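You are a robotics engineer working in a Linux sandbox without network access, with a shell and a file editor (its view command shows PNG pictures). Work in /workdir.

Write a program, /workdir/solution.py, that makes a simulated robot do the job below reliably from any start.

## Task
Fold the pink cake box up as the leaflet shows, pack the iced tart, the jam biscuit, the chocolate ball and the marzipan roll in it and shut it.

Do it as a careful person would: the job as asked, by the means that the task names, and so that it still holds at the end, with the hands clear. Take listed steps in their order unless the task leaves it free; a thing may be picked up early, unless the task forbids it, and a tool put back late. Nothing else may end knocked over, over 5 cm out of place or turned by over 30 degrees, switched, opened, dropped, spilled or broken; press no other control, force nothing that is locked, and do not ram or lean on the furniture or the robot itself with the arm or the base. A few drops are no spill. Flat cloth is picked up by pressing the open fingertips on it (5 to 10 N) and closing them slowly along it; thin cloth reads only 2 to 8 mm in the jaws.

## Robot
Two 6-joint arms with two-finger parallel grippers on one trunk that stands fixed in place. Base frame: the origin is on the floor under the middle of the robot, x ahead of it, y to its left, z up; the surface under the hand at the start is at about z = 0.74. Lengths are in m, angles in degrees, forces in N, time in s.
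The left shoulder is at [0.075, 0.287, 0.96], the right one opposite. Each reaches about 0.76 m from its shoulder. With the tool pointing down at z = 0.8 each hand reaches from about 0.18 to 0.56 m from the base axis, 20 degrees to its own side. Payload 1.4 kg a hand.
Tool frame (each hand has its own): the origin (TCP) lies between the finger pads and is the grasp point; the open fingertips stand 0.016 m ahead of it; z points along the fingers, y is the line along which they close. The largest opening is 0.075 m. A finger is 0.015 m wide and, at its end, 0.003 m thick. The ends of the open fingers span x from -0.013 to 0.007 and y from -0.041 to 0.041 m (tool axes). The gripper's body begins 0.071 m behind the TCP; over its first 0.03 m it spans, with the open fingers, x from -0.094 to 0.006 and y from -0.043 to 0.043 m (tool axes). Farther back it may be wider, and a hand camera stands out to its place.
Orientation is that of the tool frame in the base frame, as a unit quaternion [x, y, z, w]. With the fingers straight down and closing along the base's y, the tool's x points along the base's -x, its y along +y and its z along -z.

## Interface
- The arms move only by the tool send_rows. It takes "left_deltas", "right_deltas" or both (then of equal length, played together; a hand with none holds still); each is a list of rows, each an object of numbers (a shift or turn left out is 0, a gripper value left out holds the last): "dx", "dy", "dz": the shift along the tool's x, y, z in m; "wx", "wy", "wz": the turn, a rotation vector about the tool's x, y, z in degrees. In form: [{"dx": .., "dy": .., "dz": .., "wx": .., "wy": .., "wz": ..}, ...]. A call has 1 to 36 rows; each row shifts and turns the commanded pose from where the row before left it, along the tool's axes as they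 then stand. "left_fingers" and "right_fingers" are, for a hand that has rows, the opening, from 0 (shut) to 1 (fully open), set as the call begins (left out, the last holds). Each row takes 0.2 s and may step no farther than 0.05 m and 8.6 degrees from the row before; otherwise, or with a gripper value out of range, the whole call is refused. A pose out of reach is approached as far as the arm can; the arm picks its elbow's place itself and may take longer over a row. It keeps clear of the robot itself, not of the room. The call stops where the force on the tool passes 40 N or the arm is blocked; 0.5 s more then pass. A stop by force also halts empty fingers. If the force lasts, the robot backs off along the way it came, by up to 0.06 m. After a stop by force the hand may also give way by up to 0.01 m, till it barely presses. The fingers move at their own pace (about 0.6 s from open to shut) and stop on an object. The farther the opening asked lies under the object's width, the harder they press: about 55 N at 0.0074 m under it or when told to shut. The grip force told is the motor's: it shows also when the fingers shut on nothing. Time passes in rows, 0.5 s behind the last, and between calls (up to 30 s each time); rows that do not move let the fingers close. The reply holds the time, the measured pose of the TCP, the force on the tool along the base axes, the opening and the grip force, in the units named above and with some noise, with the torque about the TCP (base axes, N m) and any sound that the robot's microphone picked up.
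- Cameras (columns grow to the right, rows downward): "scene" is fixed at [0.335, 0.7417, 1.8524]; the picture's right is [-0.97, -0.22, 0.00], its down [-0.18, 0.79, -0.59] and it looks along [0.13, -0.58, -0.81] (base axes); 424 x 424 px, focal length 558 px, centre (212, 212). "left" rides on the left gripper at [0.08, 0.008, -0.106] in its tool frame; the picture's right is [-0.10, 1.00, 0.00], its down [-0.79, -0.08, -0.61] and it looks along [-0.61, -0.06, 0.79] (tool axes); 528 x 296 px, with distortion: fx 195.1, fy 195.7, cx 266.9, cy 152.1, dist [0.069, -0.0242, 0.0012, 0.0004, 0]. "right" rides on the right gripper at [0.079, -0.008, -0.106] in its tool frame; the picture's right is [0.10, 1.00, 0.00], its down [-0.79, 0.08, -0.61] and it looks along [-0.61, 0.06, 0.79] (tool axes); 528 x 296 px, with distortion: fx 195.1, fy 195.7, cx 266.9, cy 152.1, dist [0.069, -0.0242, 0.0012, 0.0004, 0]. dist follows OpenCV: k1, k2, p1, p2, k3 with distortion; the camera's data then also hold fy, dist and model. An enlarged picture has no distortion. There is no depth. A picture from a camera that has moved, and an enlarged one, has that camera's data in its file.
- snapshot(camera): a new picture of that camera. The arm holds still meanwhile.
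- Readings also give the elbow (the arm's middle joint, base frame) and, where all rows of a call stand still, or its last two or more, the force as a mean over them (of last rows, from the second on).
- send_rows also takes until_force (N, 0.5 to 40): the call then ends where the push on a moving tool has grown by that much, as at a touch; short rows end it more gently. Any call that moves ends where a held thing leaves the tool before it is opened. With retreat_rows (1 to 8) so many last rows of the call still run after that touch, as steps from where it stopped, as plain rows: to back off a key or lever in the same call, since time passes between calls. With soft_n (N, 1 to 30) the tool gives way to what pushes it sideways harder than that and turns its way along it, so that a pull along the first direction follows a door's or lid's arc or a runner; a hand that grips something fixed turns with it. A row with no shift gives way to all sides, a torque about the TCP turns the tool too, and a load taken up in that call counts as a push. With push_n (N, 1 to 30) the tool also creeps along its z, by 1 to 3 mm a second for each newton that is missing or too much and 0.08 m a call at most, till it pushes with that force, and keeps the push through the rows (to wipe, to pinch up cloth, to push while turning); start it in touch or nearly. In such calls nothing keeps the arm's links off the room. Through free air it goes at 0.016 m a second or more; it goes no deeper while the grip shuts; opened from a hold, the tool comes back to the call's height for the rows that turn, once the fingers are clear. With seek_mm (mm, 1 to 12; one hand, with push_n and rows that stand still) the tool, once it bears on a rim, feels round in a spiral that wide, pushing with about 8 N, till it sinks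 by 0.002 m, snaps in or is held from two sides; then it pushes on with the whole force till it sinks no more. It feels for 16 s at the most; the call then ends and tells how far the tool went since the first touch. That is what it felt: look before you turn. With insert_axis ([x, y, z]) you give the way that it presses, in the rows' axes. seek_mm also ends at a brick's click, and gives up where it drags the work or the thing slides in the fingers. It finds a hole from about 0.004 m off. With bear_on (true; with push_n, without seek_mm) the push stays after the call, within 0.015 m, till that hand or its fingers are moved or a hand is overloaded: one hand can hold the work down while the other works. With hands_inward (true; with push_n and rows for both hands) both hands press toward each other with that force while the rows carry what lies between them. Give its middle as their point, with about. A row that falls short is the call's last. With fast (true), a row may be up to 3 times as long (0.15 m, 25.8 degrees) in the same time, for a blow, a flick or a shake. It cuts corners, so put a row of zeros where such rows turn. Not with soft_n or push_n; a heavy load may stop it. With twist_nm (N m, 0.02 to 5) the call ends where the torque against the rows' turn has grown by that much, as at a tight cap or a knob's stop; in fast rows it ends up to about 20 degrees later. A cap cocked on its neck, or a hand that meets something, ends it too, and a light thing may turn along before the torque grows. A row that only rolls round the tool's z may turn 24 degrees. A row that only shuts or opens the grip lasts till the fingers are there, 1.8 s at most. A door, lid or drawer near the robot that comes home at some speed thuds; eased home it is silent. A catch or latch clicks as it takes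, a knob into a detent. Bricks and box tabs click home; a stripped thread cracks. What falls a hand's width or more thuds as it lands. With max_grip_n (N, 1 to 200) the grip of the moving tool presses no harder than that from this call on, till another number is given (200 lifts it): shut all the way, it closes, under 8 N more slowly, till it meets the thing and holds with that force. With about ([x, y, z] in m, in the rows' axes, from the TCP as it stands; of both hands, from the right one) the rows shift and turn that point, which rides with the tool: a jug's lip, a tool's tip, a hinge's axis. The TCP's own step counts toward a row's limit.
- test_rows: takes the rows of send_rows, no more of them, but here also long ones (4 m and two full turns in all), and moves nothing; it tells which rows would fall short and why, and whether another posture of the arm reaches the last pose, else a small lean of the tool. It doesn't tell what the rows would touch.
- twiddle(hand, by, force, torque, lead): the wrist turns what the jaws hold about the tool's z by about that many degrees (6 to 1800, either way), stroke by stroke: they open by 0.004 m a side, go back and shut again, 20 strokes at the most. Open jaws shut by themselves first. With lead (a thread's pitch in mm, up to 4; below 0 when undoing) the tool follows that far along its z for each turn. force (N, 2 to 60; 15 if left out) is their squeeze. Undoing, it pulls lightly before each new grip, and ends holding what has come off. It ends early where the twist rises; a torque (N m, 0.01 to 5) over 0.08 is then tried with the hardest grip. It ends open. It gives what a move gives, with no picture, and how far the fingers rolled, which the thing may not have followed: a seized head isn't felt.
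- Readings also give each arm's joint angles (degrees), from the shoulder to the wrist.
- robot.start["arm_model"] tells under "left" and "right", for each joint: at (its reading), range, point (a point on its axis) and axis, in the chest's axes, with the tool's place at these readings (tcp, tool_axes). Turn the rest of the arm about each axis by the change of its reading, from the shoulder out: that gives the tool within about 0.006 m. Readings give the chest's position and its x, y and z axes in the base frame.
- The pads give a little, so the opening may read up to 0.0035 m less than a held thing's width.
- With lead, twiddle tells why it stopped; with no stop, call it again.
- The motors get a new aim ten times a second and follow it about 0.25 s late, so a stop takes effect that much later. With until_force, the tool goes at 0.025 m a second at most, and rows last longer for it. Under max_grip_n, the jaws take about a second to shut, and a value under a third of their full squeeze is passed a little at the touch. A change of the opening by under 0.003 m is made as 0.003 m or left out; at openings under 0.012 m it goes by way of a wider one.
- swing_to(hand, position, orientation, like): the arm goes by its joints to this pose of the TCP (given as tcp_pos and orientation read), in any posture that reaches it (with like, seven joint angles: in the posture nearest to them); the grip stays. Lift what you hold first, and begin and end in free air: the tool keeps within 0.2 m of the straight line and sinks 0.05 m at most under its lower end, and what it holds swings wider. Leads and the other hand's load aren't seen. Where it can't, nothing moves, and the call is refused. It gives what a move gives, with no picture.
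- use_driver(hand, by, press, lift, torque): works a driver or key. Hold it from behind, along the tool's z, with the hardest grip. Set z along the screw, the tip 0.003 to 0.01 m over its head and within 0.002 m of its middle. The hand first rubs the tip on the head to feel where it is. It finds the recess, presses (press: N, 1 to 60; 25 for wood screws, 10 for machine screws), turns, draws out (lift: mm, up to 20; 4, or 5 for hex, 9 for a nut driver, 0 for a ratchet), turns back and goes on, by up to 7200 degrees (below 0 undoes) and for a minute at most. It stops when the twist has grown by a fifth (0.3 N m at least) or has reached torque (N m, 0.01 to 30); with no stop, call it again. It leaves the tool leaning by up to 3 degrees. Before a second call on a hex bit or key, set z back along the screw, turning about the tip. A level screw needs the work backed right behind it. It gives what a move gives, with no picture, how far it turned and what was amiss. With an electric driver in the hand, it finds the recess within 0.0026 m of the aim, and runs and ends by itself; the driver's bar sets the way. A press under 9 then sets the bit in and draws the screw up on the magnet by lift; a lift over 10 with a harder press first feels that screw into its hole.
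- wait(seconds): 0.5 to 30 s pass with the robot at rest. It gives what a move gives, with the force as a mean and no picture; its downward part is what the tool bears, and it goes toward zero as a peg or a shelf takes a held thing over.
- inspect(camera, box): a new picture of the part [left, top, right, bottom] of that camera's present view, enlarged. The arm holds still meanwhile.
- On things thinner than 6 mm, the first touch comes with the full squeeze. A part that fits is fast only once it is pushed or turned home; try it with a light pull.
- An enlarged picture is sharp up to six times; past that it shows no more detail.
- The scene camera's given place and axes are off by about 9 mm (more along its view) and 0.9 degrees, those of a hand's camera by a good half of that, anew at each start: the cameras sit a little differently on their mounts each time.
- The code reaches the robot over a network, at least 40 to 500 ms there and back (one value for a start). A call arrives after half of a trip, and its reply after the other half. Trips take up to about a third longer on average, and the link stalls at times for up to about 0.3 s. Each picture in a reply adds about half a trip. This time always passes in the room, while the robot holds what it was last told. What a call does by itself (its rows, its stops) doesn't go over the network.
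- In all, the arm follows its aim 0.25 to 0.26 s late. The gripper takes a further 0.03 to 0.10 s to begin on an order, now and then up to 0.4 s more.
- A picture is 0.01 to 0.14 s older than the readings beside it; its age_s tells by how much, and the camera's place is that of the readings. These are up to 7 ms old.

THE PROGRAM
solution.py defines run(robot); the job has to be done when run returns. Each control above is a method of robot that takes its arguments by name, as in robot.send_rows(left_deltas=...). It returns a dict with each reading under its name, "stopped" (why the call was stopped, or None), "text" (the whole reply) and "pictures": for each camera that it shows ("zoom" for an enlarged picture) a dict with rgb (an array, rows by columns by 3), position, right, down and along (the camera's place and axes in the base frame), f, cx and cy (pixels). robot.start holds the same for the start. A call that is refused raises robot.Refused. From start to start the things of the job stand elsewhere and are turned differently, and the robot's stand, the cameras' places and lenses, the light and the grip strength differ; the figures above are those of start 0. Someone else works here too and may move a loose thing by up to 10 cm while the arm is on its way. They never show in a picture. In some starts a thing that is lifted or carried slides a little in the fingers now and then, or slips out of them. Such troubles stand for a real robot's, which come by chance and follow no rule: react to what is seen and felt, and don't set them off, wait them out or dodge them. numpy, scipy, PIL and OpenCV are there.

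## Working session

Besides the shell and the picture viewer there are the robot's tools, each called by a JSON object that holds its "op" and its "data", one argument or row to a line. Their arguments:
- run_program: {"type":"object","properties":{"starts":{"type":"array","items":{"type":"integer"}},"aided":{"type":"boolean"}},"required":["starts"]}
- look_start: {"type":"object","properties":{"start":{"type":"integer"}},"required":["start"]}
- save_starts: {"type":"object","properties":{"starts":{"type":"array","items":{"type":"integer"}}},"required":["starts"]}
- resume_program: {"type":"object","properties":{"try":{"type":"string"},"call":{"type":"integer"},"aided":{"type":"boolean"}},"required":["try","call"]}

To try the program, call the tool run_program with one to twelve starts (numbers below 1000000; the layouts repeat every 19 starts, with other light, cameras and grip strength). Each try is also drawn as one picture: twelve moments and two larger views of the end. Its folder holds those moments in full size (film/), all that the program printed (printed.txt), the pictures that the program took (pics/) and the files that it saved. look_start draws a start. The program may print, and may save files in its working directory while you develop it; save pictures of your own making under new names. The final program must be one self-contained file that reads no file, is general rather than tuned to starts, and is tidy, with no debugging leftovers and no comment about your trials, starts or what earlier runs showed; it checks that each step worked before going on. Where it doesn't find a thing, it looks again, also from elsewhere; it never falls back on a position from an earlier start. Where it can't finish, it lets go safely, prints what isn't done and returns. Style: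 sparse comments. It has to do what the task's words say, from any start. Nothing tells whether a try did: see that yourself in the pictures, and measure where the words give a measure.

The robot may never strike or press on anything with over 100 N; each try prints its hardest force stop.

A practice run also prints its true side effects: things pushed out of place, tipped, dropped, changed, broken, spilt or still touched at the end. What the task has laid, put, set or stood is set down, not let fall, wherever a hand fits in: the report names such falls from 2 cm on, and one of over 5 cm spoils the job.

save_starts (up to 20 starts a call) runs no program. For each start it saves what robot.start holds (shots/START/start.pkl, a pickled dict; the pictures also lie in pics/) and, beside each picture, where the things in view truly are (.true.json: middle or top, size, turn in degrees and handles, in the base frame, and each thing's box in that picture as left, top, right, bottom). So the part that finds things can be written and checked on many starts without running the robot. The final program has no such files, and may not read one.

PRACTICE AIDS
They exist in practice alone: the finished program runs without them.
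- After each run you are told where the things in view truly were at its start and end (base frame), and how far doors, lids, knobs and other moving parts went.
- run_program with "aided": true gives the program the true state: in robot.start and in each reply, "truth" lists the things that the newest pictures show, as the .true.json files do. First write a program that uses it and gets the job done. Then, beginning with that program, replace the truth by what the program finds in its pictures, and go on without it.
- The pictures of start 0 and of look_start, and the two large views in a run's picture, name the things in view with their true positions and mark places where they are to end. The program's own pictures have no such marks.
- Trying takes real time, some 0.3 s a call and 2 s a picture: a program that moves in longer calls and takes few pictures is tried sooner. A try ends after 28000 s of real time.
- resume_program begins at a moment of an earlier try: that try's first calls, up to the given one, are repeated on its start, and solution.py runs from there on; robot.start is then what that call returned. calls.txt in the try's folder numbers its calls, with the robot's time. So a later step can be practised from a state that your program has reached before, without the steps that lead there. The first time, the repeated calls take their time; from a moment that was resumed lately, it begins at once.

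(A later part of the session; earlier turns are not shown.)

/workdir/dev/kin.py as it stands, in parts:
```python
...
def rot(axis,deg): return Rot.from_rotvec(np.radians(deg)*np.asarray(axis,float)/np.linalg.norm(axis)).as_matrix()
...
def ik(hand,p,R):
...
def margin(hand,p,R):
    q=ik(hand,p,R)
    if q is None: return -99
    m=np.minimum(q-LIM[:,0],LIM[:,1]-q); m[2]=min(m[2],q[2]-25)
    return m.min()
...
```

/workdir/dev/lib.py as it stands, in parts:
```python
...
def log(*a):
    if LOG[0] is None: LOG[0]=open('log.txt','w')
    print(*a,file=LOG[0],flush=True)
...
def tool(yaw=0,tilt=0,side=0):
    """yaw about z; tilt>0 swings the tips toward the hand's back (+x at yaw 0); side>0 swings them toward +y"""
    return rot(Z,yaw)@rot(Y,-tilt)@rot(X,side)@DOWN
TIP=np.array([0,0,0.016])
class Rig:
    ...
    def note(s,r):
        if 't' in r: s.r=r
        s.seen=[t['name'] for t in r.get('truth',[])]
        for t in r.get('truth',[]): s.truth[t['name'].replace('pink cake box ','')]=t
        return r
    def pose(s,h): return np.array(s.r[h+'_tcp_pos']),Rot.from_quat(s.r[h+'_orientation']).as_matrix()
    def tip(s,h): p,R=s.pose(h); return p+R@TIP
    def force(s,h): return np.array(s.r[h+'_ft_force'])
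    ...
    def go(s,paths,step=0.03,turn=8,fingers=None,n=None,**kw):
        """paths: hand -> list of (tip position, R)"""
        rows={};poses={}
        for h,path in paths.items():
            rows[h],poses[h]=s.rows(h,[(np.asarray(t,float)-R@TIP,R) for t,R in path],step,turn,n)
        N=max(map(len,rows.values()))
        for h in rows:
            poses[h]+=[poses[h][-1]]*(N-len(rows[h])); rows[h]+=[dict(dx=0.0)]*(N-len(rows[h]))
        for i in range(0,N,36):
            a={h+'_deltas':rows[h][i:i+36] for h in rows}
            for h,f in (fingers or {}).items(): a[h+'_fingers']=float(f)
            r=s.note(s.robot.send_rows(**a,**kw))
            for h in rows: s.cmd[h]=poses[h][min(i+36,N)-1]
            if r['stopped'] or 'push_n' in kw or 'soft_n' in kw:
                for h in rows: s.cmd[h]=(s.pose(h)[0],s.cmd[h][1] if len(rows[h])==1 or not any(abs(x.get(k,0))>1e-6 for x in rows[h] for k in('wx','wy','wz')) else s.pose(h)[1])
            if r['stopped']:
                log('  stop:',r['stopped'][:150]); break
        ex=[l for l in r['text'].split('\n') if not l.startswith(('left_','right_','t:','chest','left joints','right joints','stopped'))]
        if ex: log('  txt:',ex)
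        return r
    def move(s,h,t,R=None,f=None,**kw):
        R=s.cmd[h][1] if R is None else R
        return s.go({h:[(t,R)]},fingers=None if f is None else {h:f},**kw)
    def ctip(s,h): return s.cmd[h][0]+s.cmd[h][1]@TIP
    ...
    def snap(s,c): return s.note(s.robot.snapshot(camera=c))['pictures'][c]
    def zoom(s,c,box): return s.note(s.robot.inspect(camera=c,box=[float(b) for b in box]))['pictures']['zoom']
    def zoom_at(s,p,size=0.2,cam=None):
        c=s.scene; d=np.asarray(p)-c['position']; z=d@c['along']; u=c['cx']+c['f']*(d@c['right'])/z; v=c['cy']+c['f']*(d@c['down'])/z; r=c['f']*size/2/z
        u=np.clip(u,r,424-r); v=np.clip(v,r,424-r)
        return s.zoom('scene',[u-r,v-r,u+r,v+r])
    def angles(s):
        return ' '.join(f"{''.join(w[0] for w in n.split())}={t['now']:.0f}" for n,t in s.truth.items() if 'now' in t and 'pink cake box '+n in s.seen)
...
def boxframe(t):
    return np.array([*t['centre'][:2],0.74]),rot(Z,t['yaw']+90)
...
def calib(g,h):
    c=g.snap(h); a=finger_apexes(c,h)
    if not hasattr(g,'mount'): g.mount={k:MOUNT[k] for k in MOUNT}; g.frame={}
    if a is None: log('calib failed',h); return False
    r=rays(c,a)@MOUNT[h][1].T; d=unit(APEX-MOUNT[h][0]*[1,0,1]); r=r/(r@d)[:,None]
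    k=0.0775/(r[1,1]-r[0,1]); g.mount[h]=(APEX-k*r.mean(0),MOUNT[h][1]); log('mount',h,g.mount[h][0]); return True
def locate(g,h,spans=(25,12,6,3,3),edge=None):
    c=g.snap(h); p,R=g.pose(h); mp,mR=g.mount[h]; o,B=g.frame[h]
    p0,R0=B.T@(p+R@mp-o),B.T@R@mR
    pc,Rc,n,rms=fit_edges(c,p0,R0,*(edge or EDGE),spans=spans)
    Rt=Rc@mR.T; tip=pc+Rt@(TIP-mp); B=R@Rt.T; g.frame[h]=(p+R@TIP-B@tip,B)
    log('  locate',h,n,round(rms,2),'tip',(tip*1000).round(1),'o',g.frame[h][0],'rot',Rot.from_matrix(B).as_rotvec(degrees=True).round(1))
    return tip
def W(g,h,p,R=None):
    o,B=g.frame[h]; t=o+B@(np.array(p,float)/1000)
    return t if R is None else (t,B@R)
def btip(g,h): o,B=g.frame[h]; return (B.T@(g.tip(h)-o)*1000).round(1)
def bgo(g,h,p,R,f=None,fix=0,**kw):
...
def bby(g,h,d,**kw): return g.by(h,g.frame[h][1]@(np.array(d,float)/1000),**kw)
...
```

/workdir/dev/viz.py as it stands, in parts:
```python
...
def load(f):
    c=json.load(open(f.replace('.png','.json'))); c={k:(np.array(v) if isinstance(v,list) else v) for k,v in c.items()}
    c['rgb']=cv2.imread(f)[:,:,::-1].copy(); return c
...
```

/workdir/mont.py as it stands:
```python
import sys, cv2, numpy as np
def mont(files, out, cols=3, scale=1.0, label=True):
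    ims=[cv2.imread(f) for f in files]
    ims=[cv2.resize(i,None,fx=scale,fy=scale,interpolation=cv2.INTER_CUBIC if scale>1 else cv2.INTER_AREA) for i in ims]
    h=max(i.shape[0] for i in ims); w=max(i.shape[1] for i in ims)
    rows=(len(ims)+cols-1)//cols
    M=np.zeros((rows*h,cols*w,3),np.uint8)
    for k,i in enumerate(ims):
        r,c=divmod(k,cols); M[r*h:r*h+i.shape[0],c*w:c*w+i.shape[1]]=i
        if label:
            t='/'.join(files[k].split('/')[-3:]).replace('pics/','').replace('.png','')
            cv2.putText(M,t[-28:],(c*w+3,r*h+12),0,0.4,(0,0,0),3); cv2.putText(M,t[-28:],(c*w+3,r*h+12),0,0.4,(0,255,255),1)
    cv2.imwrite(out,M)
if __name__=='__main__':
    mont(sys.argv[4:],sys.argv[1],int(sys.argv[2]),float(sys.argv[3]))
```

```bash
cd /workdir/dev; cat >> lib.py <<'EOF'
def axis_in(g,h,d): return [float(x) for x in g.cmd[h][1].T@d]
def press(g,h,n,rows=5,**kw):
    return g.move(h,g.ctip(h),n=rows,push_n=n,insert_axis=axis_in(g,h,-Z),**kw)
def brief(g,h,tag='',names=()):
    g.snap('scene'); t=g.truth['pink cake box']
    a=' '.join(x for x in g.angles().split() if abs(float(x.split('=')[1]))>0)
    log(tag,'tip',btip(g,h),'F',g.force(h),'w',g.r[h+'_width'],'|',a,'| box',t['centre'],t['yaw'],t['tilt'])
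EOF
sed -i "s/log('  locate',h,n,round(rms,2),'tip',(tip\*1000).round(1),'o',g.frame\[h\]\[0\],'rot',Rot.from_matrix(B).as_rotvec(degrees=True).round(1))/log('  loc',h[0],n,'tip',(tip*1000).round(1))/; s/r\['stopped'\]\[:150\]/r['stopped'][:70]/" lib.py
cat > ../solution.py <<'EOF'
import sys; sys.path.insert(0,'/workdir/dev')
from lib import *
def run(robot):
    g=Rig(robot); g.scene=robot.start['pictures']['scene']
    o,B=boxframe(g.truth['pink cake box'])
    g.move('left',[0.42,0.25,0.88]); calib(g,'left')
    g.frame={h:(o,B) for h in ('left','right')}
    locate(g,'left')
    # one hand
    R=rot(Y,-1.3)@tool(-90); P=np.array([-82.5,30,0.7])
    bgo(g,'left',P+[0,0,40],R,f=62/75); locate(g,'left'); bgo(g,'left',P+[0,0,10],R,fix=2); locate(g,'left')
    bby(g,'left',[0,0,-20],until_force=4,step=0.004); brief(g,'left','touch')
    press(g,'left',6); brief(g,'left','press'); locate(g,'left')
    g.zoom('left',[150,80,380,210])
    press(g,'left',6,f=48/75,max_grip_n=8,rows=8); brief(g,'left','pinch'); locate(g,'left')
    g.zoom('left',[150,80,380,210])
    for k in range(3):
        w=g.r['left_width']; Rc=g.cmd['left'][1]; a=Rc.T@g.frame['left'][1]@Y*3
        s=np.sign((Rc.T@g.frame['left'][1]@X)[1])
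        r=g.note(robot.send_rows(left_deltas=[dict(wx=a[0],wy=a[1],wz=a[2])]*3,about=[0,s*w/2,0.016],push_n=6,insert_axis=axis_in(g,'left',-Z)))
        g.cmd['left']=g.pose('left'); brief(g,'left','rot')
    g.zoom('left',[150,80,380,210])
    g.move('left',g.ctip('left'),f=1,max_grip_n=200); bby(g,'left',[0,0,60]); brief(g,'left','off')
    g.zoom_at(o,0.3)
    Rr=tool(45,30)
    bgo(g,'left',[-80,120,80],R)
    bgo(g,'right',[30,-45,100],Rr); calib(g,'right'); locate(g,'right')
    bgo(g,'right',[30,-45,20],Rr,f=0); locate(g,'right')
    bby(g,'right',[0,0,-30],until_force=5,step=0.004)
    press(g,'right',15,rows=10,bear_on=True); brief(g,'right','hold')
    R=rot(X,-8)@tool(0); P=np.array([10,197-37,5.])
    bgo(g,'left',P+[0,5,40],R); locate(g,'left'); bgo(g,'left',P+[0,5,10],R,fix=1); locate(g,'left')
    bby(g,'left',[0,0,-20],until_force=4,step=0.004); brief(g,'left','touch')
    for i in range(3):
        bby(g,'left',[0,-7,0],step=0.001,push_n=2,insert_axis=axis_in(g,'left',-Z)); brief(g,'left','slide'); locate(g,'left')
    for i in range(3):
        bby(g,'left',[0,0,6]); brief(g,'left','lift')
    g.zoom('left',[150,80,380,210])
EOF
```

```text
(no output)
```

{"op": "run_program", "data": {
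  "starts": [0],
  "aided": true
}}

```text
start 0: the program ran to its end; ended at 54 s after 61 calls; force stops 0; side effects: cakebox is still touched; cakebox left inner is still touched; picture: runs/007_start0/film.png
truly, at the start (base frame, m): pink cake box middle [0.407, 0.15, 0.741], turned -84.0 degrees; iced tart middle [0.486, -0.153, 0.756], turned -41.0 degrees; pink cake box inside top [0.411, 0.15, 0.742], turned -84.0 degrees; jam biscuit middle [0.558, -0.216, 0.756], turned -41.0 degrees; chocolate ball middle [0.407, -0.244, 0.759], turned -41.0 degrees; marzipan roll middle [0.48, -0.307, 0.756], turned -35.0 degrees; cake sheet middle [0.483, -0.23, 0.744], turned -41.0 degrees; pink cake box front wall middle [0.323, 0.141, 0.741], turned to 0.0 degrees (shut 90.0, open 0.0); pink cake box right front ear middle [0.337, 0.028, 0.741], turned to -0.0 degrees (shut 90.0, open 0.0); pink cake box left front ear middle [0.312, 0.254, 0.741], turned to -0.0 degrees (shut 90.0, open 0.0); pink cake box right inner wall middle [0.426, -0.022, 0.741], turned to 0.0 degrees (shut 90.0, open 0.0); pink cake box right outer wall middle [0.42, 0.034, 0.741], turned to -0.0 degrees (shut 90.0, open 0.0); pink cake box right wall top middle [0.423, 0.005, 0.741], turned to 0.0 degrees (shut 90.0, open 0.0); pink cake box left outer wall middle [0.394, 0.266, 0.741], turned to -0.0 degrees (shut 90.0, open 0.0); pink cake box left wall top middle [0.391, 0.294, 0.741], turned to 0.0 degrees (shut 90.0, open 0.0); pink cake box back wall middle [0.491, 0.159, 0.741], turned to -0.0 degrees (shut 90.0, open 0.0)
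truly, at the end (base frame, m): pink cake box middle [0.423, 0.163, 0.741], turned -84.0 degrees; iced tart middle [0.486, -0.153, 0.756], turned -41.0 degrees; pink cake box inside top [0.427, 0.164, 0.742], turned -84.0 degrees; jam biscuit middle [0.558, -0.216, 0.756], turned -41.0 degrees; chocolate ball middle [0.407, -0.244, 0.759], turned -41.0 degrees; marzipan roll middle [0.48, -0.307, 0.756], turned -35.0 degrees; pink cake box left inner wall middle [0.405, 0.335, 0.745], turned to 0.5 degrees (shut 90.0, open 0.0); pink cake box left wall top middle [0.408, 0.308, 0.743], turned to 0.7 degrees (shut 90.0, open 0.0); pink cake box left outer wall middle [0.411, 0.279, 0.742], turned to 2.1 degrees (shut 90.0, open 0.0); pink cake box back wall middle [0.507, 0.172, 0.741], turned to 0.0 degrees (shut 90.0, open 0.0); pink cake box right outer wall middle [0.435, 0.047, 0.741], turned to 0.0 degrees (shut 90.0, open 0.0); pink cake box left back ear middle [0.493, 0.285, 0.741], turned to 0.0 degrees (shut 90.0, open 0.0); pink cake box right back ear middle [0.517, 0.058, 0.741], turned to 0.0 degrees (shut 90.0, open 0.0); pink cake box right wall top middle [0.438, 0.019, 0.741], turned to -0.0 degrees (shut 90.0, open 0.0); pink cake box left front ear middle [0.328, 0.268, 0.741], turned to 0.0 degrees (shut 90.0, open 0.0); pink cake box front wall middle [0.339, 0.154, 0.741], turned to 0.1 degrees (shut 90.0, open 0.0)
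truly, parts that move: pink cake box front wall turns from 90 (shut) to 0 (open) degrees: 0 at the start, 0 to 9 on the way, 0.1 at the end; pink cake box right front ear turns from 90 (shut) to 0 (open) degrees: -0 at the start, -0 to -0 on the way, 0 at the end; pink cake box left front ear turns from 90 (shut) to 0 (open) degrees: -0 at the start, -0 to -0 on the way, 0 at the end; pink cake box right inner wall turns from 90 (shut) to 0 (open) degrees: 0 at the start, 0 to 0 on the way, -0 at the end; pink cake box right outer wall turns from 90 (shut) to 0 (open) degrees: -0 at the start, -0 to 0.1 on the way, 0 at the end; pink cake box right wall top turns from 90 (shut) to 0 (open) degrees: 0 at the start, 0 to 0 on the way, -0 at the end; pink cake box left outer wall turns from 90 (shut) to 0 (open) degrees: -0 at the start, -0 to 2.1 on the way, 2.1 at the end; pink cake box left wall top turns from 90 (shut) to 0 (open) degrees: 0 at the start, 0 to 0.7 on the way, 0.7 at the end
```

```bash
cd /workdir; d=$(ls -d runs/* | tail -1); cat $d/log.txt | cut -c1-220; python3 mont.py tmp/a.png 3 1 $d/pics/*zoom.png
```

```text
mount left [ 0.0841  0.0095 -0.1042]
  loc l 206 tip [ 21.6  98.5 140.5]
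  loc l 113 tip [-79.7  41.2  38.8]
  loc l 92 tip [-81.6  31.   10.7]
  stop: stopped in row 3 (left hand): the force on the tool changed by as much
touch tip [-81.7  31.8   4.7] F [ 0.  -0.5 -0.2] w 0.0619 |  | box [0.407, 0.15, 0.741] -84.0 0
press tip [-80.6  29.8   2.8] F [-0.8  1.2  5.3] w 0.0619 |  | box [0.407, 0.15, 0.741] -84.0 0
  loc l 82 tip [-80.4  29.8   3.3]
pinch tip [-82.   31.1   2.7] F [-1.9  0.6  8.4] w 0.0483 | fw=1 | box [0.41, 0.15, 0.741] -84.0 0
  loc l 90 tip [-85.1  29.9   2.3]
rot tip [-84.9  30.    5.3] F [-1.6  0.1  9.7] w 0.0483 | fw=9 | box [0.41, 0.15, 0.741] -84.0 0
rot tip [-84.6  30.9   8.7] F [-2.8  1.2  7. ] w 0.0476 |  | box [0.41, 0.15, 0.741] -84.0 0
rot tip [-83.8  31.5  12.7] F [-1.9  0.8  6.2] w 0.0476 |  | box [0.41, 0.15, 0.741] -84.0 0
off tip [-84.5  30.7  56.5] F [-0.5 -0.7 -1.5] w 0.0745 |  | box [0.411, 0.151, 0.741] -84.0 0
mount right [ 0.073  -0.0042 -0.1   ]
  loc r 200 tip [ 22.3 -46.9 100.2]
  loc r 174 tip [ 26.8 -44.   25.1]
  stop: stopped in row 1 (right hand): the force on the tool changed by as muc
hold tip [ 37.5 -36.2   3.3] F [-2.7 -1.5  6.4] w 0.0 |  | box [0.416, 0.156, 0.741] -84.0 0
  loc l 131 tip [ -3.  143.4  29.6]
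  loc l 128 tip [ 15.7 166.9  11.8]
  stop: stopped in row 3 (left hand): the force on the tool changed by as much
touch tip [ 14. 166.   7.] F [-0.3 -0.5  0.2] w 0.0745 |  | box [0.422, 0.163, 0.741] -84.0 0
slide tip [ 15.8 164.3   5.2] F [-0.8  1.1  2.9] w 0.0745 |  | box [0.422, 0.163, 0.741] -84.0 0
  loc l 128 tip [ 15.4 166.7   5.5]
slide tip [ 15.8 165.1   4.7] F [-1.1  1.8  4.6] w 0.0749 |  | box [0.423, 0.163, 0.741] -84.0 0
  loc l 126 tip [ 15.5 165.7   4.5]
slide tip [ 15.5 164.2   3.9] F [0.2 3.2 4.2] w 0.0749 |  | box [0.423, 0.163, 0.741] -84.0 0
  loc l 128 tip [ 15.5 164.5   4. ]
lift tip [ 15.3 163.3   4.4] F [1.6 2.9 2.7] w 0.0749 |  | box [0.423, 0.163, 0.741] -84.0 0
lift tip [ 14.8 162.1   5.1] F [ 2.8  2.4 -1.3] w 0.0749 |  | box [0.423, 0.163, 0.741] -84.0 0
lift tip [ 14.9 162.3  10.4] F [ 3.3  1.9 -1.2] w 0.0749 | low=2 lwt=1 | box [0.423, 0.163, 0.741] -84.0 0
```

View /workdir/tmp/a.png

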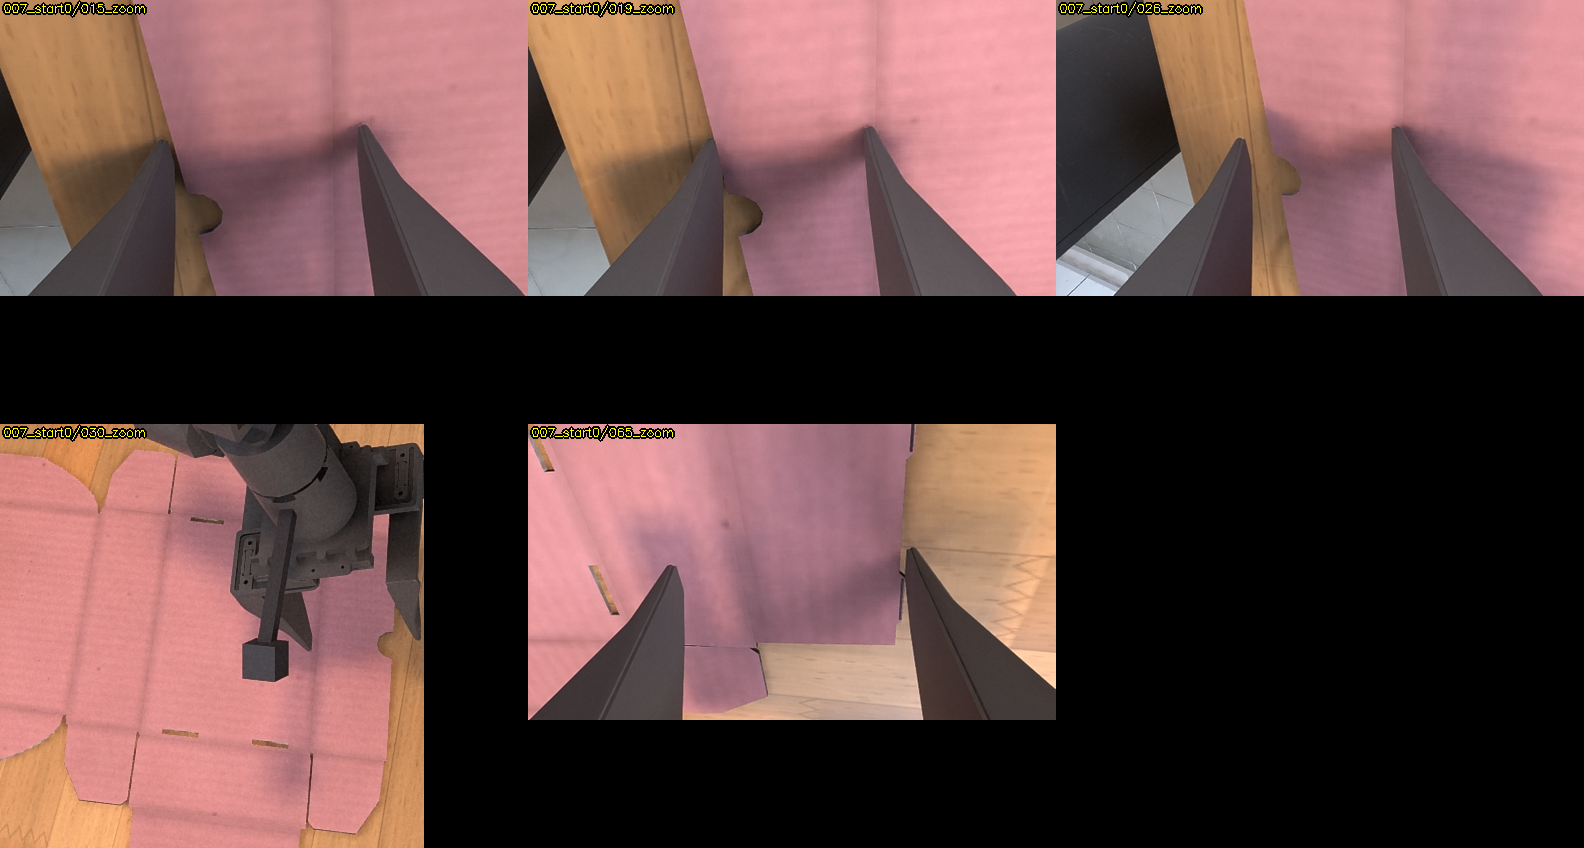

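```bash
cd /workdir/dev; cat >> kin.py <<'EOF'
def jacobian(hand,q):
    """tip position, tool axes and the 6x6 Jacobian at the tip (per radian)"""
    s=1 if hand=='left' else -1
    q=np.radians(q); a=-s*q[0]; rad=np.array([np.cos(a),np.sin(a),0]); tan=np.cross(Z,rad)
    d=lambda t:rad*np.sin(t)+Z*np.cos(t)
    o=np.array([0.06,0.3*s,0.96]); sh=o+0.02*rad; el=sh+0.264*d(q[1]); w4=el+0.2523*d(q[1]+q[2]-np.radians(13.77))
    pitch=q[1]+q[2]+q[3]; w=w4+0.074*d(pitch); x0=d(pitch+np.pi/2)
    side=s*(q[4]-np.pi/2); z=d(pitch)*np.cos(side)+tan*np.sin(side)
    x=rot(z,np.degrees(-s*q[5]))@x0; R=np.c_[x,np.cross(z,x),z]; tip=w+0.0438*x+0.1824*z
    axes=[-s*Z,tan,tan,tan,-s*x0,-s*z]
    J=np.array([np.r_[np.cross(ax,tip-p),ax] for ax,p in zip(axes,(o,sh,el,w4,w,w))]).T
    return tip,R,J
EOF
python3 - <<'EOF'
import sys; sys.path.insert(0,'/workdir/dev')
from kin import *
for h in ('left','right'):
    q=np.array([20,30,90,50,70,30.]); t,R,J=jacobian(h,q); print(ik(h,t-0.016*R[:,2],R).round(2))
    for i in range(6):
        t2,R2,_=jacobian(h,q+np.eye(6)[i]*0.01); print(np.abs(np.r_[t2-t,Rot.from_matrix(R2@R.T).as_rotvec()]/np.radians(0.01)-J[:,i]).max().round(3),end=' ')
EOF
cat > ../solution.py <<'EOF'
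import sys; sys.path.insert(0,'/workdir/dev')
from lib import *
def run(robot):
    g=Rig(robot); D=[]
    rng=np.random.default_rng(0)
    def rec(h,tag):
        r=g.note(robot.wait(seconds=0.6)); D.append((h,tag,g.cmd[h],{k:v for k,v in r.items() if k not in('truth','pictures')}))
    for h,P,R in (('left',[0.36,0.42,0.74],tool(0)),('left',[0.5,0.4,0.74],tool(-70,0,10)),('right',[0.33,-0.07,0.74],tool(30,15))):
        P=np.array(P); g.move(h,P+[0,0,0.1],R,f=0); rec(h,'free')
        for k in range(8):
            g.move(h,P+[0,0,0.05]+rng.uniform(-0.03,0.03,3),R); rec(h,'free')
        g.move(h,P+[0,0,0.02],R); rec(h,'free')
        for d in ([0,0,-5],[0,0,-10],[0,0,-15],[10,0,-15],[-10,0,-15],[0,15,-15],[0,-15,-15],[0,0,-15],[0,0,-10],[0,0,-5],[0,0,0],[0,0,5],[0,0,10]):
            g.move(h,P+np.array(d)/1000,R); rec(h,'press')
        g.move(h,P+[0,0,0.1],R)
    pickle.dump(D,open('D.pkl','wb'))
EOF
```

```text
[20. 30. 90. 50. 70. 30.]
0.0 0.0 0.0 0.0 0.0 0.0 [20. 30. 90. 50. 70. 30.]
0.0 0.0 0.0 0.0 0.0 0.0 
```

{"op": "run_program", "data": {
  "starts": [0]
}}

```text
start 0: the program ran to its end; ended at 163 s after 141 calls; force stops 1, the hardest at 40 N; side effects: none; picture: runs/008_start0/film.png
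truly, at the start (base frame, m): pink cake box middle [0.407, 0.15, 0.741], turned -84.0 degrees; iced tart middle [0.486, -0.153, 0.756], turned -41.0 degrees; pink cake box inside top [0.411, 0.15, 0.742], turned -84.0 degrees; jam biscuit middle [0.558, -0.216, 0.756], turned -41.0 degrees; chocolate ball middle [0.407, -0.244, 0.759], turned -41.0 degrees; marzipan roll middle [0.48, -0.307, 0.756], turned -35.0 degrees; cake sheet middle [0.483, -0.23, 0.744], turned -41.0 degrees; pink cake box front wall middle [0.323, 0.141, 0.741], turned to 0.0 degrees (shut 90.0, open 0.0); pink cake box right front ear middle [0.337, 0.028, 0.741], turned to -0.0 degrees (shut 90.0, open 0.0); pink cake box left front ear middle [0.312, 0.254, 0.741], turned to -0.0 degrees (shut 90.0, open 0.0); pink cake box right inner wall middle [0.426, -0.022, 0.741], turned to 0.0 degrees (shut 90.0, open 0.0); pink cake box right outer wall middle [0.42, 0.034, 0.741], turned to -0.0 degrees (shut 90.0, open 0.0); pink cake box right wall top middle [0.423, 0.005, 0.741], turned to 0.0 degrees (shut 90.0, open 0.0); pink cake box left outer wall middle [0.394, 0.266, 0.741], turned to -0.0 degrees (shut 90.0, open 0.0); pink cake box left wall top middle [0.391, 0.294, 0.741], turned to 0.0 degrees (shut 90.0, open 0.0); pink cake box back wall middle [0.491, 0.159, 0.741], turned to -0.0 degrees (shut 90.0, open 0.0)
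truly, at the end (base frame, m): pink cake box middle [0.407, 0.15, 0.741], turned -84.0 degrees; iced tart middle [0.486, -0.153, 0.756], turned -41.0 degrees; pink cake box inside top [0.411, 0.15, 0.742], turned -84.0 degrees; jam biscuit middle [0.558, -0.216, 0.756], turned -41.0 degrees; chocolate ball middle [0.407, -0.244, 0.759], turned -41.0 degrees; marzipan roll middle [0.48, -0.307, 0.756], turned -35.0 degrees; pink cake box right front ear middle [0.337, 0.028, 0.741], turned to -0.0 degrees (shut 90.0, open 0.0); pink cake box right inner wall middle [0.426, -0.022, 0.741], turned to 0.0 degrees (shut 90.0, open 0.0); pink cake box right wall top middle [0.423, 0.005, 0.741], turned to 0.0 degrees (shut 90.0, open 0.0); pink cake box left back ear middle [0.477, 0.272, 0.741], turned to 0.0 degrees (shut 90.0, open 0.0); pink cake box left inner wall middle [0.388, 0.322, 0.741], turned to 0.0 degrees (shut 90.0, open 0.0); pink cake box right outer wall middle [0.42, 0.034, 0.741], turned to -0.0 degrees (shut 90.0, open 0.0); pink cake box left wall top middle [0.391, 0.294, 0.741], turned to 0.0 degrees (shut 90.0, open 0.0); pink cake box left lid wing middle [0.565, 0.269, 0.741], turned to 0.0 degrees (shut 90.0, open 0.0); pink cake box left outer wall middle [0.394, 0.266, 0.741], turned to -0.0 degrees (shut 90.0, open 0.0); pink cake box front wall middle [0.323, 0.141, 0.741], turned to 0.0 degrees (shut 90.0, open 0.0)
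truly, parts that move: pink cake box front wall turns from 90 (shut) to 0 (open) degrees: 0 at the start, 0 to 0 on the way, 0 at the end; pink cake box right front ear turns from 90 (shut) to 0 (open) degrees: -0 at the start, -0 to -0 on the way, -0 at the end; pink cake box left front ear turns from 90 (shut) to 0 (open) degrees: -0 at the start, -0 to -0 on the way, -0 at the end; pink cake box right inner wall turns from 90 (shut) to 0 (open) degrees: 0 at the start, 0 to 0 on the way, 0 at the end; pink cake box right outer wall turns from 90 (shut) to 0 (open) degrees: -0 at the start, -0 to -0 on the way, -0 at the end; pink cake box right wall top turns from 90 (shut) to 0 (open) degrees: 0 at the start, 0 to 0 on the way, 0 at the end; pink cake box left outer wall turns from 90 (shut) to 0 (open) degrees: -0 at the start, -0 to -0 on the way, -0 at the end; pink cake box left wall top turns from 90 (shut) to 0 (open) degrees: 0 at the start, 0 to 0 on the way, 0 at the end
```

```bash
cd /workdir/dev; cat > t7.py <<'EOF'
import pickle,glob
from kin import *
np.set_printoptions(suppress=True,precision=2,linewidth=200)
D=pickle.load(open(sorted(glob.glob('../runs/*/D.pkl'))[-1],'rb'))
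dq=[];tau=[];tags=[]
for h,tag,(p,R),r in D:
    pm=np.array(r[h+'_tcp_pos']); Rm=Rot.from_quat(r[h+'_orientation']).as_matrix()
    qc=ik(h,p,R); qm=ik(h,pm,Rm); t,_,J=jacobian(h,qm); F=np.array(r[h+'_ft_force']); T=np.array(r[h+'_wrist_torque'])+np.cross(pm-t,F)
    dq.append(np.radians(qm-qc)); tau.append(J.T@np.r_[F,T]); tags.append(tag)
    if len(dq)<=23: print(tag,(pm-p)*1000,F,'dq',qm-qc,'tau',tau[-1])
dq=np.array(dq);tau=np.array(tau); fr=np.array(tags)=='free'
for i in range(6):
    for sl in (slice(0,23),slice(23,46),slice(46,69)):
        a=np.polyfit(dq[sl,i],tau[sl,i],1); print(i,a,np.std(np.polyval(a,dq[sl,i])-tau[sl,i]).round(3),'free dq',np.degrees([dq[sl,i][fr[sl]].min(),dq[sl,i][fr[sl]].max()]),end=' | ')
    print()
EOF
python3 t7.py
```

```text
free [-3.4  1.3 -0.5] [-1.9 -1.4  0.3] dq [-0.16 -0.64  1.07 -0.59  0.43 -0.28] tau [ 0.18  0.15  0.73  0.56 -0.03  0.06]
free [-1.42  2.01  3.44] [-1.   0.5  0.1] dq [-0.17 -0.79  0.36  0.18  0.4  -0.28] tau [-0.23  0.1   0.29  0.18  0.19 -0.05]
free [-1.09 -0.8  -2.27] [ 1.9 -0.3 -0.6] dq [ 0.27  0.18  0.4  -0.41  0.45  0.27] tau [ 0.3  -0.06 -0.52 -0.43 -0.14  0.05]
free [-3.1   0.73  1.08] [-1.1 -1.6  0.7] dq [-0.03 -0.56  0.68 -0.07  0.51 -0.15] tau [ 0.37  0.01  0.46  0.4  -0.13  0.04]
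free [-3.4   1.55  1.74] [-1.7 -0.8  0.8] dq [-0.2  -0.6   0.66  0.03  0.4  -0.32] tau [0.05 0.04 0.56 0.45 0.05 0.01]
free [-1.04  4.08 -0.08] [ 1.   1.5 -0.7] dq [-0.46  0.13 -0.15  0.15  0.39 -0.57] tau [-0.39 -0.01 -0.41 -0.39  0.22 -0.06]
free [-0.34  1.61 -0.89] [ 0.6  0.8 -1.1] dq [-0.03  0.43 -0.34  0.2   0.5  -0.03] tau [-0.15  0.2  -0.15 -0.25  0.15 -0.02]
free [0.32 2.84 1.5 ] [-0.5 -0.2 -0.3] dq [-0.2  -0.12 -0.24  0.21  0.43 -0.32] tau [ 0.03  0.23  0.3   0.16  0.03 -0.02]
free [-3.26  0.36 -2.03] [ 0.2 -0.6 -0.9] dq [-0.05  0.12  0.49 -0.17  0.43 -0.05] tau [ 0.16  0.25  0.15 -0.04 -0.04  0.06]
free [-2.3  2.7  2.1] [-1.   0.4  0.4] dq [-0.33 -0.41  0.17  0.35  0.4  -0.44] tau [-0.21  0.03  0.26  0.21  0.16 -0.05]
press [-1.1  3.2  4.9] [0.4 0.3 2.4] dq [-0.32 -0.84  0.05  0.64  0.43 -0.44] tau [-0.03 -0.85 -0.56 -0.04  0.04 -0.02]
press [-0.9  3.1  9.5] [-0.8 -0.5  5.3] dq [-0.3  -1.52 -0.11  1.48  0.43 -0.41] tau [ 0.08 -1.5  -0.46  0.35 -0.01 -0.01]
press [-1.1  3.2 14.1] [-2.9  0.1  8.1] dq [-0.34 -2.26 -0.16  2.27  0.43 -0.34] tau [-0.39 -1.98 -0.11  0.9   0.24 -0.01]
press [-9.9  2.9 14.3] [-3.6  0.1  8.8] dq [-0.54 -1.97 -0.13  3.98  0.9  -0.41] tau [-0.44 -2.06  0.1   1.16  0.29 -0.04]
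press [ 7.7  4.5 14.2] [ 1.2 -1.1  9.1] dq [ 0.08 -1.88 -1.27  1.79  0.73  0.07] tau [ 0.46 -2.79 -1.52  0.26 -0.03  0.06]
press [-2.  -8.4 14.1] [-2.4 -2.8  8.5] dq [ 0.62 -2.15 -0.16  3.33 -1.08  0.61] tau [ 0.51 -2.01  0.06  1.07 -0.2   0.15]
press [-0.3 15.8 14.2] [0.5 4.9 8.1] dq [-1.06 -1.72 -1.1   2.33  2.98 -0.84] tau [-1.47 -2.85 -1.97 -0.14  0.85 -0.17]
press [-1.1  4.2 14.4] [-2.8 -0.8  7.8] dq [-0.04 -2.01 -0.59  2.72  1.38 -0.15] tau [-0.14 -1.87  0.    0.93  0.23  0.06]
press [-1.1  4.2  9.7] [ 0.  -0.6  5.7] dq [-0.15 -1.31 -0.46  1.86  1.13 -0.27] tau [ 0.17 -1.7  -0.74  0.27  0.07  0.03]
press [-1.1  3.9  4.9] [1.4 0.6 2.6] dq [-0.11 -0.59 -0.31  0.99  1.12 -0.22] tau [-0.01 -1.04 -0.94 -0.2   0.15 -0.03]
press [-1.2  3.8  0.2] [ 1.6 -0.3  0.1] dq [-0.15  0.13 -0.18  0.18  1.02 -0.26] tau [ 0.29 -0.24 -0.52 -0.26 -0.08  0.01]
press [-2.4  1.6 -1.4] [-0.2  0.  -0.3] dq [-0.16  0.3   0.01  0.15  0.41 -0.28] tau [-0.01  0.12  0.11  0.02  0.1  -0.01]
press [-2.2  1.5 -1.4] [0.1 0.6 0.1] dq [-0.11  0.21  0.15 -0.04  0.48 -0.22] tau [-0.18 -0.1  -0.15 -0.08  0.13 -0.02]
0 [65.3   0.15] 0.207 free dq [-0.46  0.27] | 0 [59.86  0.29] 0.218 free dq [-0.39  0.06] | 0 [50.5  0. ] 0.207 free dq [-0.41  0.33] | 
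1 [60.04  0.03] 0.485 free dq [-0.79  0.43] | 1 [68.95  0.04] 0.48 free dq [-0.67  0.31] | 1 [70.64 -0.07] 0.463 free dq [-0.5  0.3] | 
2 [54.67 -0.17] 0.382 free dq [-0.34  1.07] | 2 [56.11 -0.31] 0.54 free dq [-0.01  0.78] | 2 [80.98 -0.05] 0.411 free dq [-0.55  0.09] | 
3 [14.02 -0.01] 0.329 free dq [-0.59  0.35] | 3 [12.07  0.09] 0.322 free dq [-0.46  0.24] | 3 [15.93 -0.09] 0.242 free dq [0.22 0.78] | 
4 [13.62 -0.06] 0.133 free dq [0.39 0.51] | 4 [7.47 0.04] 0.094 free dq [-0.39  0.06] | 4 [ 8.43 -0.01] 0.129 free dq [-0.35  0.27] | 
5 [10.48  0.04] 0.032 free dq [-0.57  0.27] | 5 [14.09  0.04] 0.063 free dq [-0.33  0.14] | 5 [ 9.62 -0.01] 0.027 free dq [-0.19  0.37] | 
```

```bash
cd /workdir/dev; cat ../runs/008*/log.txt; cat >> t7.py <<'EOF'
print()
K=np.array([80,80,80,10,10,10.])
for i,(h,tag,(p,R),r) in enumerate(D):
    if i>23 and tag=='press':
        pm=np.array(r[h+'_tcp_pos']); Rm=Rot.from_quat(r[h+'_orientation']).as_matrix(); t,_,J=jacobian(h,ik(h,pm,Rm))
        Wt=np.diag(1/np.array([.6,.8,.7,.07,.07,.07])); Fe=np.linalg.lstsq(Wt@J[:3].T,Wt@(K*dq[i]),rcond=None)[0]
        print(h,(pm-p)*1000,np.array(r[h+'_ft_force']),Fe,np.degrees(dq[i]))
EOF
python3 t7.py | tail -27
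```

```text
  stop: stopped in row 1 (right hand): the force on the tool passed its limit 
  txt: ['stops so far: 1, the hardest at 40 N']
  txt: ['stops so far: 1, the hardest at 40 N']
  txt: ['stops so far: 1, the hardest at 40 N']
  txt: ['stops so far: 1, the hardest at 40 N']
  txt: ['stops so far: 1, the hardest at 40 N']
  txt: ['stops so far: 1, the hardest at 40 N']
  txt: ['stops so far: 1, the hardest at 40 N']
  txt: ['stops so far: 1, the hardest at 40 N']
  txt: ['stops so far: 1, the hardest at 40 N']
  txt: ['stops so far: 1, the hardest at 40 N']
  txt: ['stops so far: 1, the hardest at 40 N']
  txt: ['stops so far: 1, the hardest at 40 N']
  txt: ['stops so far: 1, the hardest at 40 N']
  txt: ['stops so far: 1, the hardest at 40 N']

left [-0.69  1.65  6.84] [-1.6 -1.1  3.6] [-0.53 -0.57  2.27] [-0.2  -1.2   0.47  0.36  0.05 -0.02]
left [-0.69  1.65 11.54] [-0.7 -0.8  6.3] [-1.3  -1.2   4.47] [-0.17 -1.78  0.29  1.2   0.12 -0.16]
left [-0.69  1.65 16.14] [-4.7 -1.3  7.6] [-2.03 -1.86  6.58] [-0.17 -2.39  0.17  1.93  0.13  0.01]
left [-9.79  1.25 15.74] [-5.  -1.9  9. ] [-3.12 -2.06  7.4 ] [-0.17 -2.52  0.43  3.77  0.35  0.26]
left [ 8.71  1.45 16.14] [ 0.8 -0.8  6.7] [-1.36 -1.58  6.3 ] [ 0.07 -1.8  -0.77  0.75  0.33  0.06]
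left [ -0.79 -11.45  16.14] [-4.9 -4.8  9.4] [-3.08 -3.93  9.17] [ 1.   -2.27 -0.52  3.53 -1.13  0.79]
left [ 0.31 12.25 16.04] [0.5 0.9 6. ] [-1.9   0.05  5.51] [-0.88 -1.85 -0.39  1.75  1.87 -0.25]
left [-0.09  1.05 15.94] [-3.5 -2.2  8. ] [-2.33 -1.46  7.31] [ 0.26 -2.06 -0.22  2.15  1.09  0.36]
left [ 0.01  0.95 11.24] [-2.3 -2.3  5.2] [-1.67 -0.97  5.19] [ 0.18 -1.41 -0.23  1.56  0.82  0.23]
left [0.01 0.85 6.64] [ 0.3 -0.8  3.9] [-1.02 -0.34  3.21] [ 0.19 -0.78 -0.16  0.87  0.83  0.31]
left [0.01 1.25 2.04] [-1.  -1.3  1.4] [-0.18  0.06  0.71] [-0.05 -0.27  0.05  0.11  0.29 -0.04]
left [-0.79  1.15 -2.46] [-0.4  0.1 -0.6] [ 0.5   0.64 -1.36] [-0.08  0.2   0.35 -0.6   0.2  -0.07]
left [-2.79  0.95 -4.36] [-1.   0.1 -0.2] [ 0.17  0.62 -1.61] [-0.1   0.52  0.16 -0.07  0.16 -0.  ]
right [ 0.4 -0.3  0.1] [-0.4  1.   0.7] [ 0.23 -0.21 -0.01] [ 0.1  -0.03  0.03 -0.05  0.41  0.12]
right [-1.11  0.87 10.75] [-2.7 -2.2  9.7] [-1.53 -1.52  8.4 ] [ 0.41 -1.87 -0.19  2.03  0.49  0.42]
right [-1.11  0.87 15.55] [-5.1 -2.1 11.9] [-2.31 -2.05 12.13] [ 0.36 -2.73 -0.24  2.89  0.38  0.39]
right [-9.61  0.57 15.55] [-5.1 -2.1 14. ] [-3.33 -1.74 12.62] [ 0.61 -2.89  0.05  4.09 -0.82  0.61]
right [ 7.39  2.17 15.55] [ 0.3 -1.8 12. ] [-1.76 -2.03 11.75] [-0.25 -2.36 -0.88  1.97  0.5  -0.44]
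right [ -2.21 -11.13  15.85] [-2.2 -3.8 14.2] [-2.34 -3.28 13.13] [-0.41 -2.92  0.01  4.61  1.26 -0.76]
right [-0.11 14.37 15.15] [-2.3  1.8 12. ] [-2.81 -0.25 10.93] [ 0.87 -2.22 -0.93  1.5  -1.83  0.87]
right [-1.11  1.47 15.45] [-3.9 -3.8 13.2] [-2.74 -1.52 12.09] [-0.1  -2.67 -0.3   2.83 -0.89 -0.16]
right [-1.01  1.27 10.85] [-2.1 -2.6  8.6] [-1.91 -1.    8.39] [-0.02 -1.9  -0.17  1.91 -0.6  -0.01]
right [-0.81  1.07  6.15] [-1.  -0.6  5.2] [-1.17 -0.36  4.66] [-0.07 -1.1  -0.04  0.99 -0.61 -0.05]
right [-1.11  1.37  1.25] [ 0.1 -0.2  1.5] [-0.41  0.33  0.74] [ 0.   -0.29  0.12  0.01 -0.59  0.01]
right [-2.21 -0.63 -2.95] [ 0.1  0.3 -0.3] [ 0.08  0.44 -2.04] [-0.    0.38  0.26 -0.27 -0.33  0.02]
right [-1.71 -0.63 -2.85] [ 0.7 -0.2 -1.4] [ 0.05  0.4  -1.88] [-0.05  0.41  0.16 -0.21 -0.34 -0.04]
```

```bash
cd /workdir/dev; cat >> lib.py <<'EOF'
KP=np.array([80,80,80,10,10,10.])
def loaded(h,t,R,f,at=None):
    """command that puts the tip at (t,R) while the point `at` (tool axes, from the tip) pushes with f"""
    q=ik(h,t-R@TIP,R)
    if q is None: log('UNREACH',h,t); return t,R
    m=margin(h,t-R@TIP,R)
    if m<1: log('  margin',h,t,m,q)
    _,_,J=jacobian(h,q); T=np.zeros(3) if at is None else np.cross(R@at,f)
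    t2,R2,_=jacobian(h,q+np.degrees(J.T@np.r_[f,T]/KP)); return t2,R2
def WP(g,h,p,R,f=(0,0,0),at=None):
    """box-frame waypoint (mm) for the tool point `at` (mm from the tip)"""
    at=np.zeros(3) if at is None else np.array(at,float)/1000
    t,Q=W(g,h,p,R); return loaded(h,t-Q@at,Q,g.frame[h][1]@np.array(f,float),at)
def est_force(g,h):
    p,R=g.pose(h); q=ik(h,p,R); qc=ik(h,*g.cmd[h]); _,_,J=jacobian(h,q); w=1/np.array([.6,.8,.7,.07,.07,.07])
    return g.frame[h][1].T@np.linalg.lstsq(J[:3].T*w[:,None],w*KP*np.radians(qc-q),rcond=None)[0]
def bpt(g,h,at):
    o,B=g.frame[h]; return (B.T@(g.tip(h)+g.pose(h)[1]@np.array(at)/1000-o)*1000).round(1)
def brief(g,h,tag='',at=(0,0,0),cam='scene'):
    g.snap(cam); t=g.truth['pink cake box']
    a=' '.join(x for x in g.angles().split() if abs(float(x.split('=')[1]))>0)
    log(tag,h[0],bpt(g,h,at),'f',est_force(g,h).round(1),'|',a,'|',t['centre'],t['yaw'],t['tilt'])
def settle(g,h,p,R,at=None,n=2,tol=1.0,f=(0,0,0)):
    d=np.zeros(3)
    for i in range(n):
        e=np.array(p)-bpt(g,h,(0,0,0) if at is None else at)
        if np.linalg.norm(e)<tol: break
        d+=e; g.go({h:[WP(g,h,p+d,R,f,at)]})
    return d
EOF
sed -i "s/'right joints','stopped'))/'right joints','stopped','stops so'))/" lib.py
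cat > ../solution.py <<'EOF'
import sys; sys.path.insert(0,'/workdir/dev')
from lib import *
def run(robot):
    g=Rig(robot); g.scene=robot.start['pictures']['scene']; L,Rt='left','right'
    o,B=boxframe(g.truth['pink cake box'])
    g.move(L,[0.42,0.25,0.88]); calib(g,L)
    g.frame={h:(o,B) for h in (L,Rt)}
    locate(g,L)
    Rr=tool(80,18); H=np.array([20,-60,3.])
    g.go({Rt:[WP(g,Rt,H+[0,0,100],Rr)]}); calib(g,Rt); locate(g,Rt)
    g.go({Rt:[WP(g,Rt,H+[0,0,12],Rr)]},fingers={Rt:0}); locate(g,Rt)
    g.go({Rt:[WP(g,Rt,H,Rr),WP(g,Rt,H,Rr,(0,0,-15))]},step=0.005); brief(g,Rt,'hold')
    R=rot(Y,-8)@tool(-90); at=[0,-37.5*np.sign(R[0,1]),0]; v=62
    P=np.array([-114,v,0.])
    g.go({L:[WP(g,L,P+[0,0,50],R,at=at),WP(g,L,P+[0,0,8],R,at=at)]}); locate(g,L); d=settle(g,L,P+[0,0,8],R,at); locate(g,L)
    g.go({L:[WP(g,L,P+d*[1,1,0],R,(0,0,-3),at)]},step=0.004); brief(g,L,'down',at)
    g.go({L:[WP(g,L,[-110.5,v,0],R,(4,0,-1.5),at)]},step=0.004); brief(g,L,'edge',at)
    def arc(a): 
        d=np.array([-np.cos(np.radians(a)),0,np.sin(np.radians(a))]); return WP(g,L,np.array([-58.5,v,0])+52*d,R,-4*d,at)
    for a in (5,10,20,30,45,60):
        g.go({L:[arc(a)]},step=0.004); brief(g,L,f'arc{a}',at)
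    g.zoom(L,[150,80,380,210])
    g.go({L:[WP(g,L,[-85,v,25],R,at=at)]},step=0.004); brief(g,L,'relax',at)
    g.go({L:[WP(g,L,[-115,v,5],R,at=at)]},step=0.008); brief(g,L,'release',at)
    for u,z in ((-60,20),(-48,20),(-38,20),(-28,15)):
        g.go({L:[WP(g,L,[-75,v,8],R,at=at),WP(g,L,[u,v,z],R,at=at)]},step=0.008); brief(g,L,'push',at)
        g.go({L:[WP(g,L,[-60,v,25],R,at=at),WP(g,L,[-100,v,8],R,at=at)]},step=0.008); brief(g,L,'release',at)
    g.note(robot.wait(seconds=20)); brief(g,L,'later',at)
EOF
```

```text
(no output)
```

{"op": "run_program", "data": {
  "starts": [0],
  "aided": true
}}

```text
start 0: the program ran to its end; ended at 73 s after 54 calls; force stops 1, the hardest at 44 N; side effects: cakebox is still touched; picture: runs/009_start0/film.png
truly, at the start (base frame, m): pink cake box middle [0.407, 0.15, 0.741], turned -84.0 degrees; iced tart middle [0.486, -0.153, 0.756], turned -41.0 degrees; pink cake box inside top [0.411, 0.15, 0.742], turned -84.0 degrees; jam biscuit middle [0.558, -0.216, 0.756], turned -41.0 degrees; chocolate ball middle [0.407, -0.244, 0.759], turned -41.0 degrees; marzipan roll middle [0.48, -0.307, 0.756], turned -35.0 degrees; cake sheet middle [0.483, -0.23, 0.744], turned -41.0 degrees; pink cake box front wall middle [0.323, 0.141, 0.741], turned to 0.0 degrees (shut 90.0, open 0.0); pink cake box right front ear middle [0.337, 0.028, 0.741], turned to -0.0 degrees (shut 90.0, open 0.0); pink cake box left front ear middle [0.312, 0.254, 0.741], turned to -0.0 degrees (shut 90.0, open 0.0); pink cake box right inner wall middle [0.426, -0.022, 0.741], turned to 0.0 degrees (shut 90.0, open 0.0); pink cake box right outer wall middle [0.42, 0.034, 0.741], turned to -0.0 degrees (shut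 90.0, open 0.0); pink cake box right wall top middle [0.423, 0.005, 0.741], turned to 0.0 degrees (shut 90.0, open 0.0); pink cake box left outer wall middle [0.394, 0.266, 0.741], turned to -0.0 degrees (shut 90.0, open 0.0); pink cake box left wall top middle [0.391, 0.294, 0.741], turned to 0.0 degrees (shut 90.0, open 0.0); pink cake box back wall middle [0.491, 0.159, 0.741], turned to -0.0 degrees (shut 90.0, open 0.0)
truly, at the end (base frame, m): pink cake box middle [0.415, 0.152, 0.741], turned -88.0 degrees; iced tart middle [0.486, -0.153, 0.756], turned -41.0 degrees; pink cake box inside top [0.419, 0.152, 0.742], turned -88.0 degrees; jam biscuit middle [0.558, -0.216, 0.756], turned -41.0 degrees; marzipan roll middle [0.48, -0.307, 0.756], turned -35.0 degrees; pink cake box right outer wall middle [0.419, 0.035, 0.741], turned to 0.0 degrees (shut 90.0, open 0.0); pink cake box front wall middle [0.33, 0.149, 0.741], turned to 0.0 degrees (shut 90.0, open 0.0); pink cake box left front ear middle [0.327, 0.263, 0.741], turned to 0.1 degrees (shut 90.0, open 0.0); pink cake box right back ear middle [0.502, 0.041, 0.741], turned to 0.0 degrees (shut 90.0, open 0.0); pink cake box back wall middle [0.499, 0.156, 0.741], turned to 0.0 degrees (shut 90.0, open 0.0); pink cake box right front ear middle [0.336, 0.035, 0.741], turned to 0.0 degrees (shut 90.0, open 0.0); pink cake box right inner wall middle [0.421, -0.021, 0.741], turned to -0.0 degrees (shut 90.0, open 0.0); pink cake box left outer wall middle [0.41, 0.269, 0.741], turned to 0.0 degrees (shut 90.0, open 0.0); pink cake box left wall top middle [0.409, 0.297, 0.741], turned to -0.0 degrees (shut 90.0, open 0.0); pink cake box left inner wall middle [0.408, 0.325, 0.741], turned to -0.0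 degrees (shut 90.0, open 0.0); pink cake box right lid wing middle [0.589, 0.057, 0.741], turned to 0.0 degrees (shut 90.0, open 0.0)
truly, parts that move: pink cake box front wall turns from 90 (shut) to 0 (open) degrees: 0 at the start, 0 to 0 on the way, 0 at the end; pink cake box right front ear turns from 90 (shut) to 0 (open) degrees: -0 at the start, -0 to -0 on the way, 0 at the end; pink cake box left front ear turns from 90 (shut) to 0 (open) degrees: -0 at the start, -0 to 0.1 on the way, 0.1 at the end; pink cake box right inner wall turns from 90 (shut) to 0 (open) degrees: 0 at the start, 0 to 0 on the way, -0 at the end; pink cake box right outer wall turns from 90 (shut) to 0 (open) degrees: -0 at the start, -0 to -0 on the way, 0 at the end; pink cake box right wall top turns from 90 (shut) to 0 (open) degrees: 0 at the start, 0 to 0 on the way, -0 at the end; pink cake box left outer wall turns from 90 (shut) to 0 (open) degrees: -0 at the start, -0 to -0 on the way, 0 at the end; pink cake box left wall top turns from 90 (shut) to 0 (open) degrees: 0 at the start, 0 to 0 on the way, -0 at the end
```

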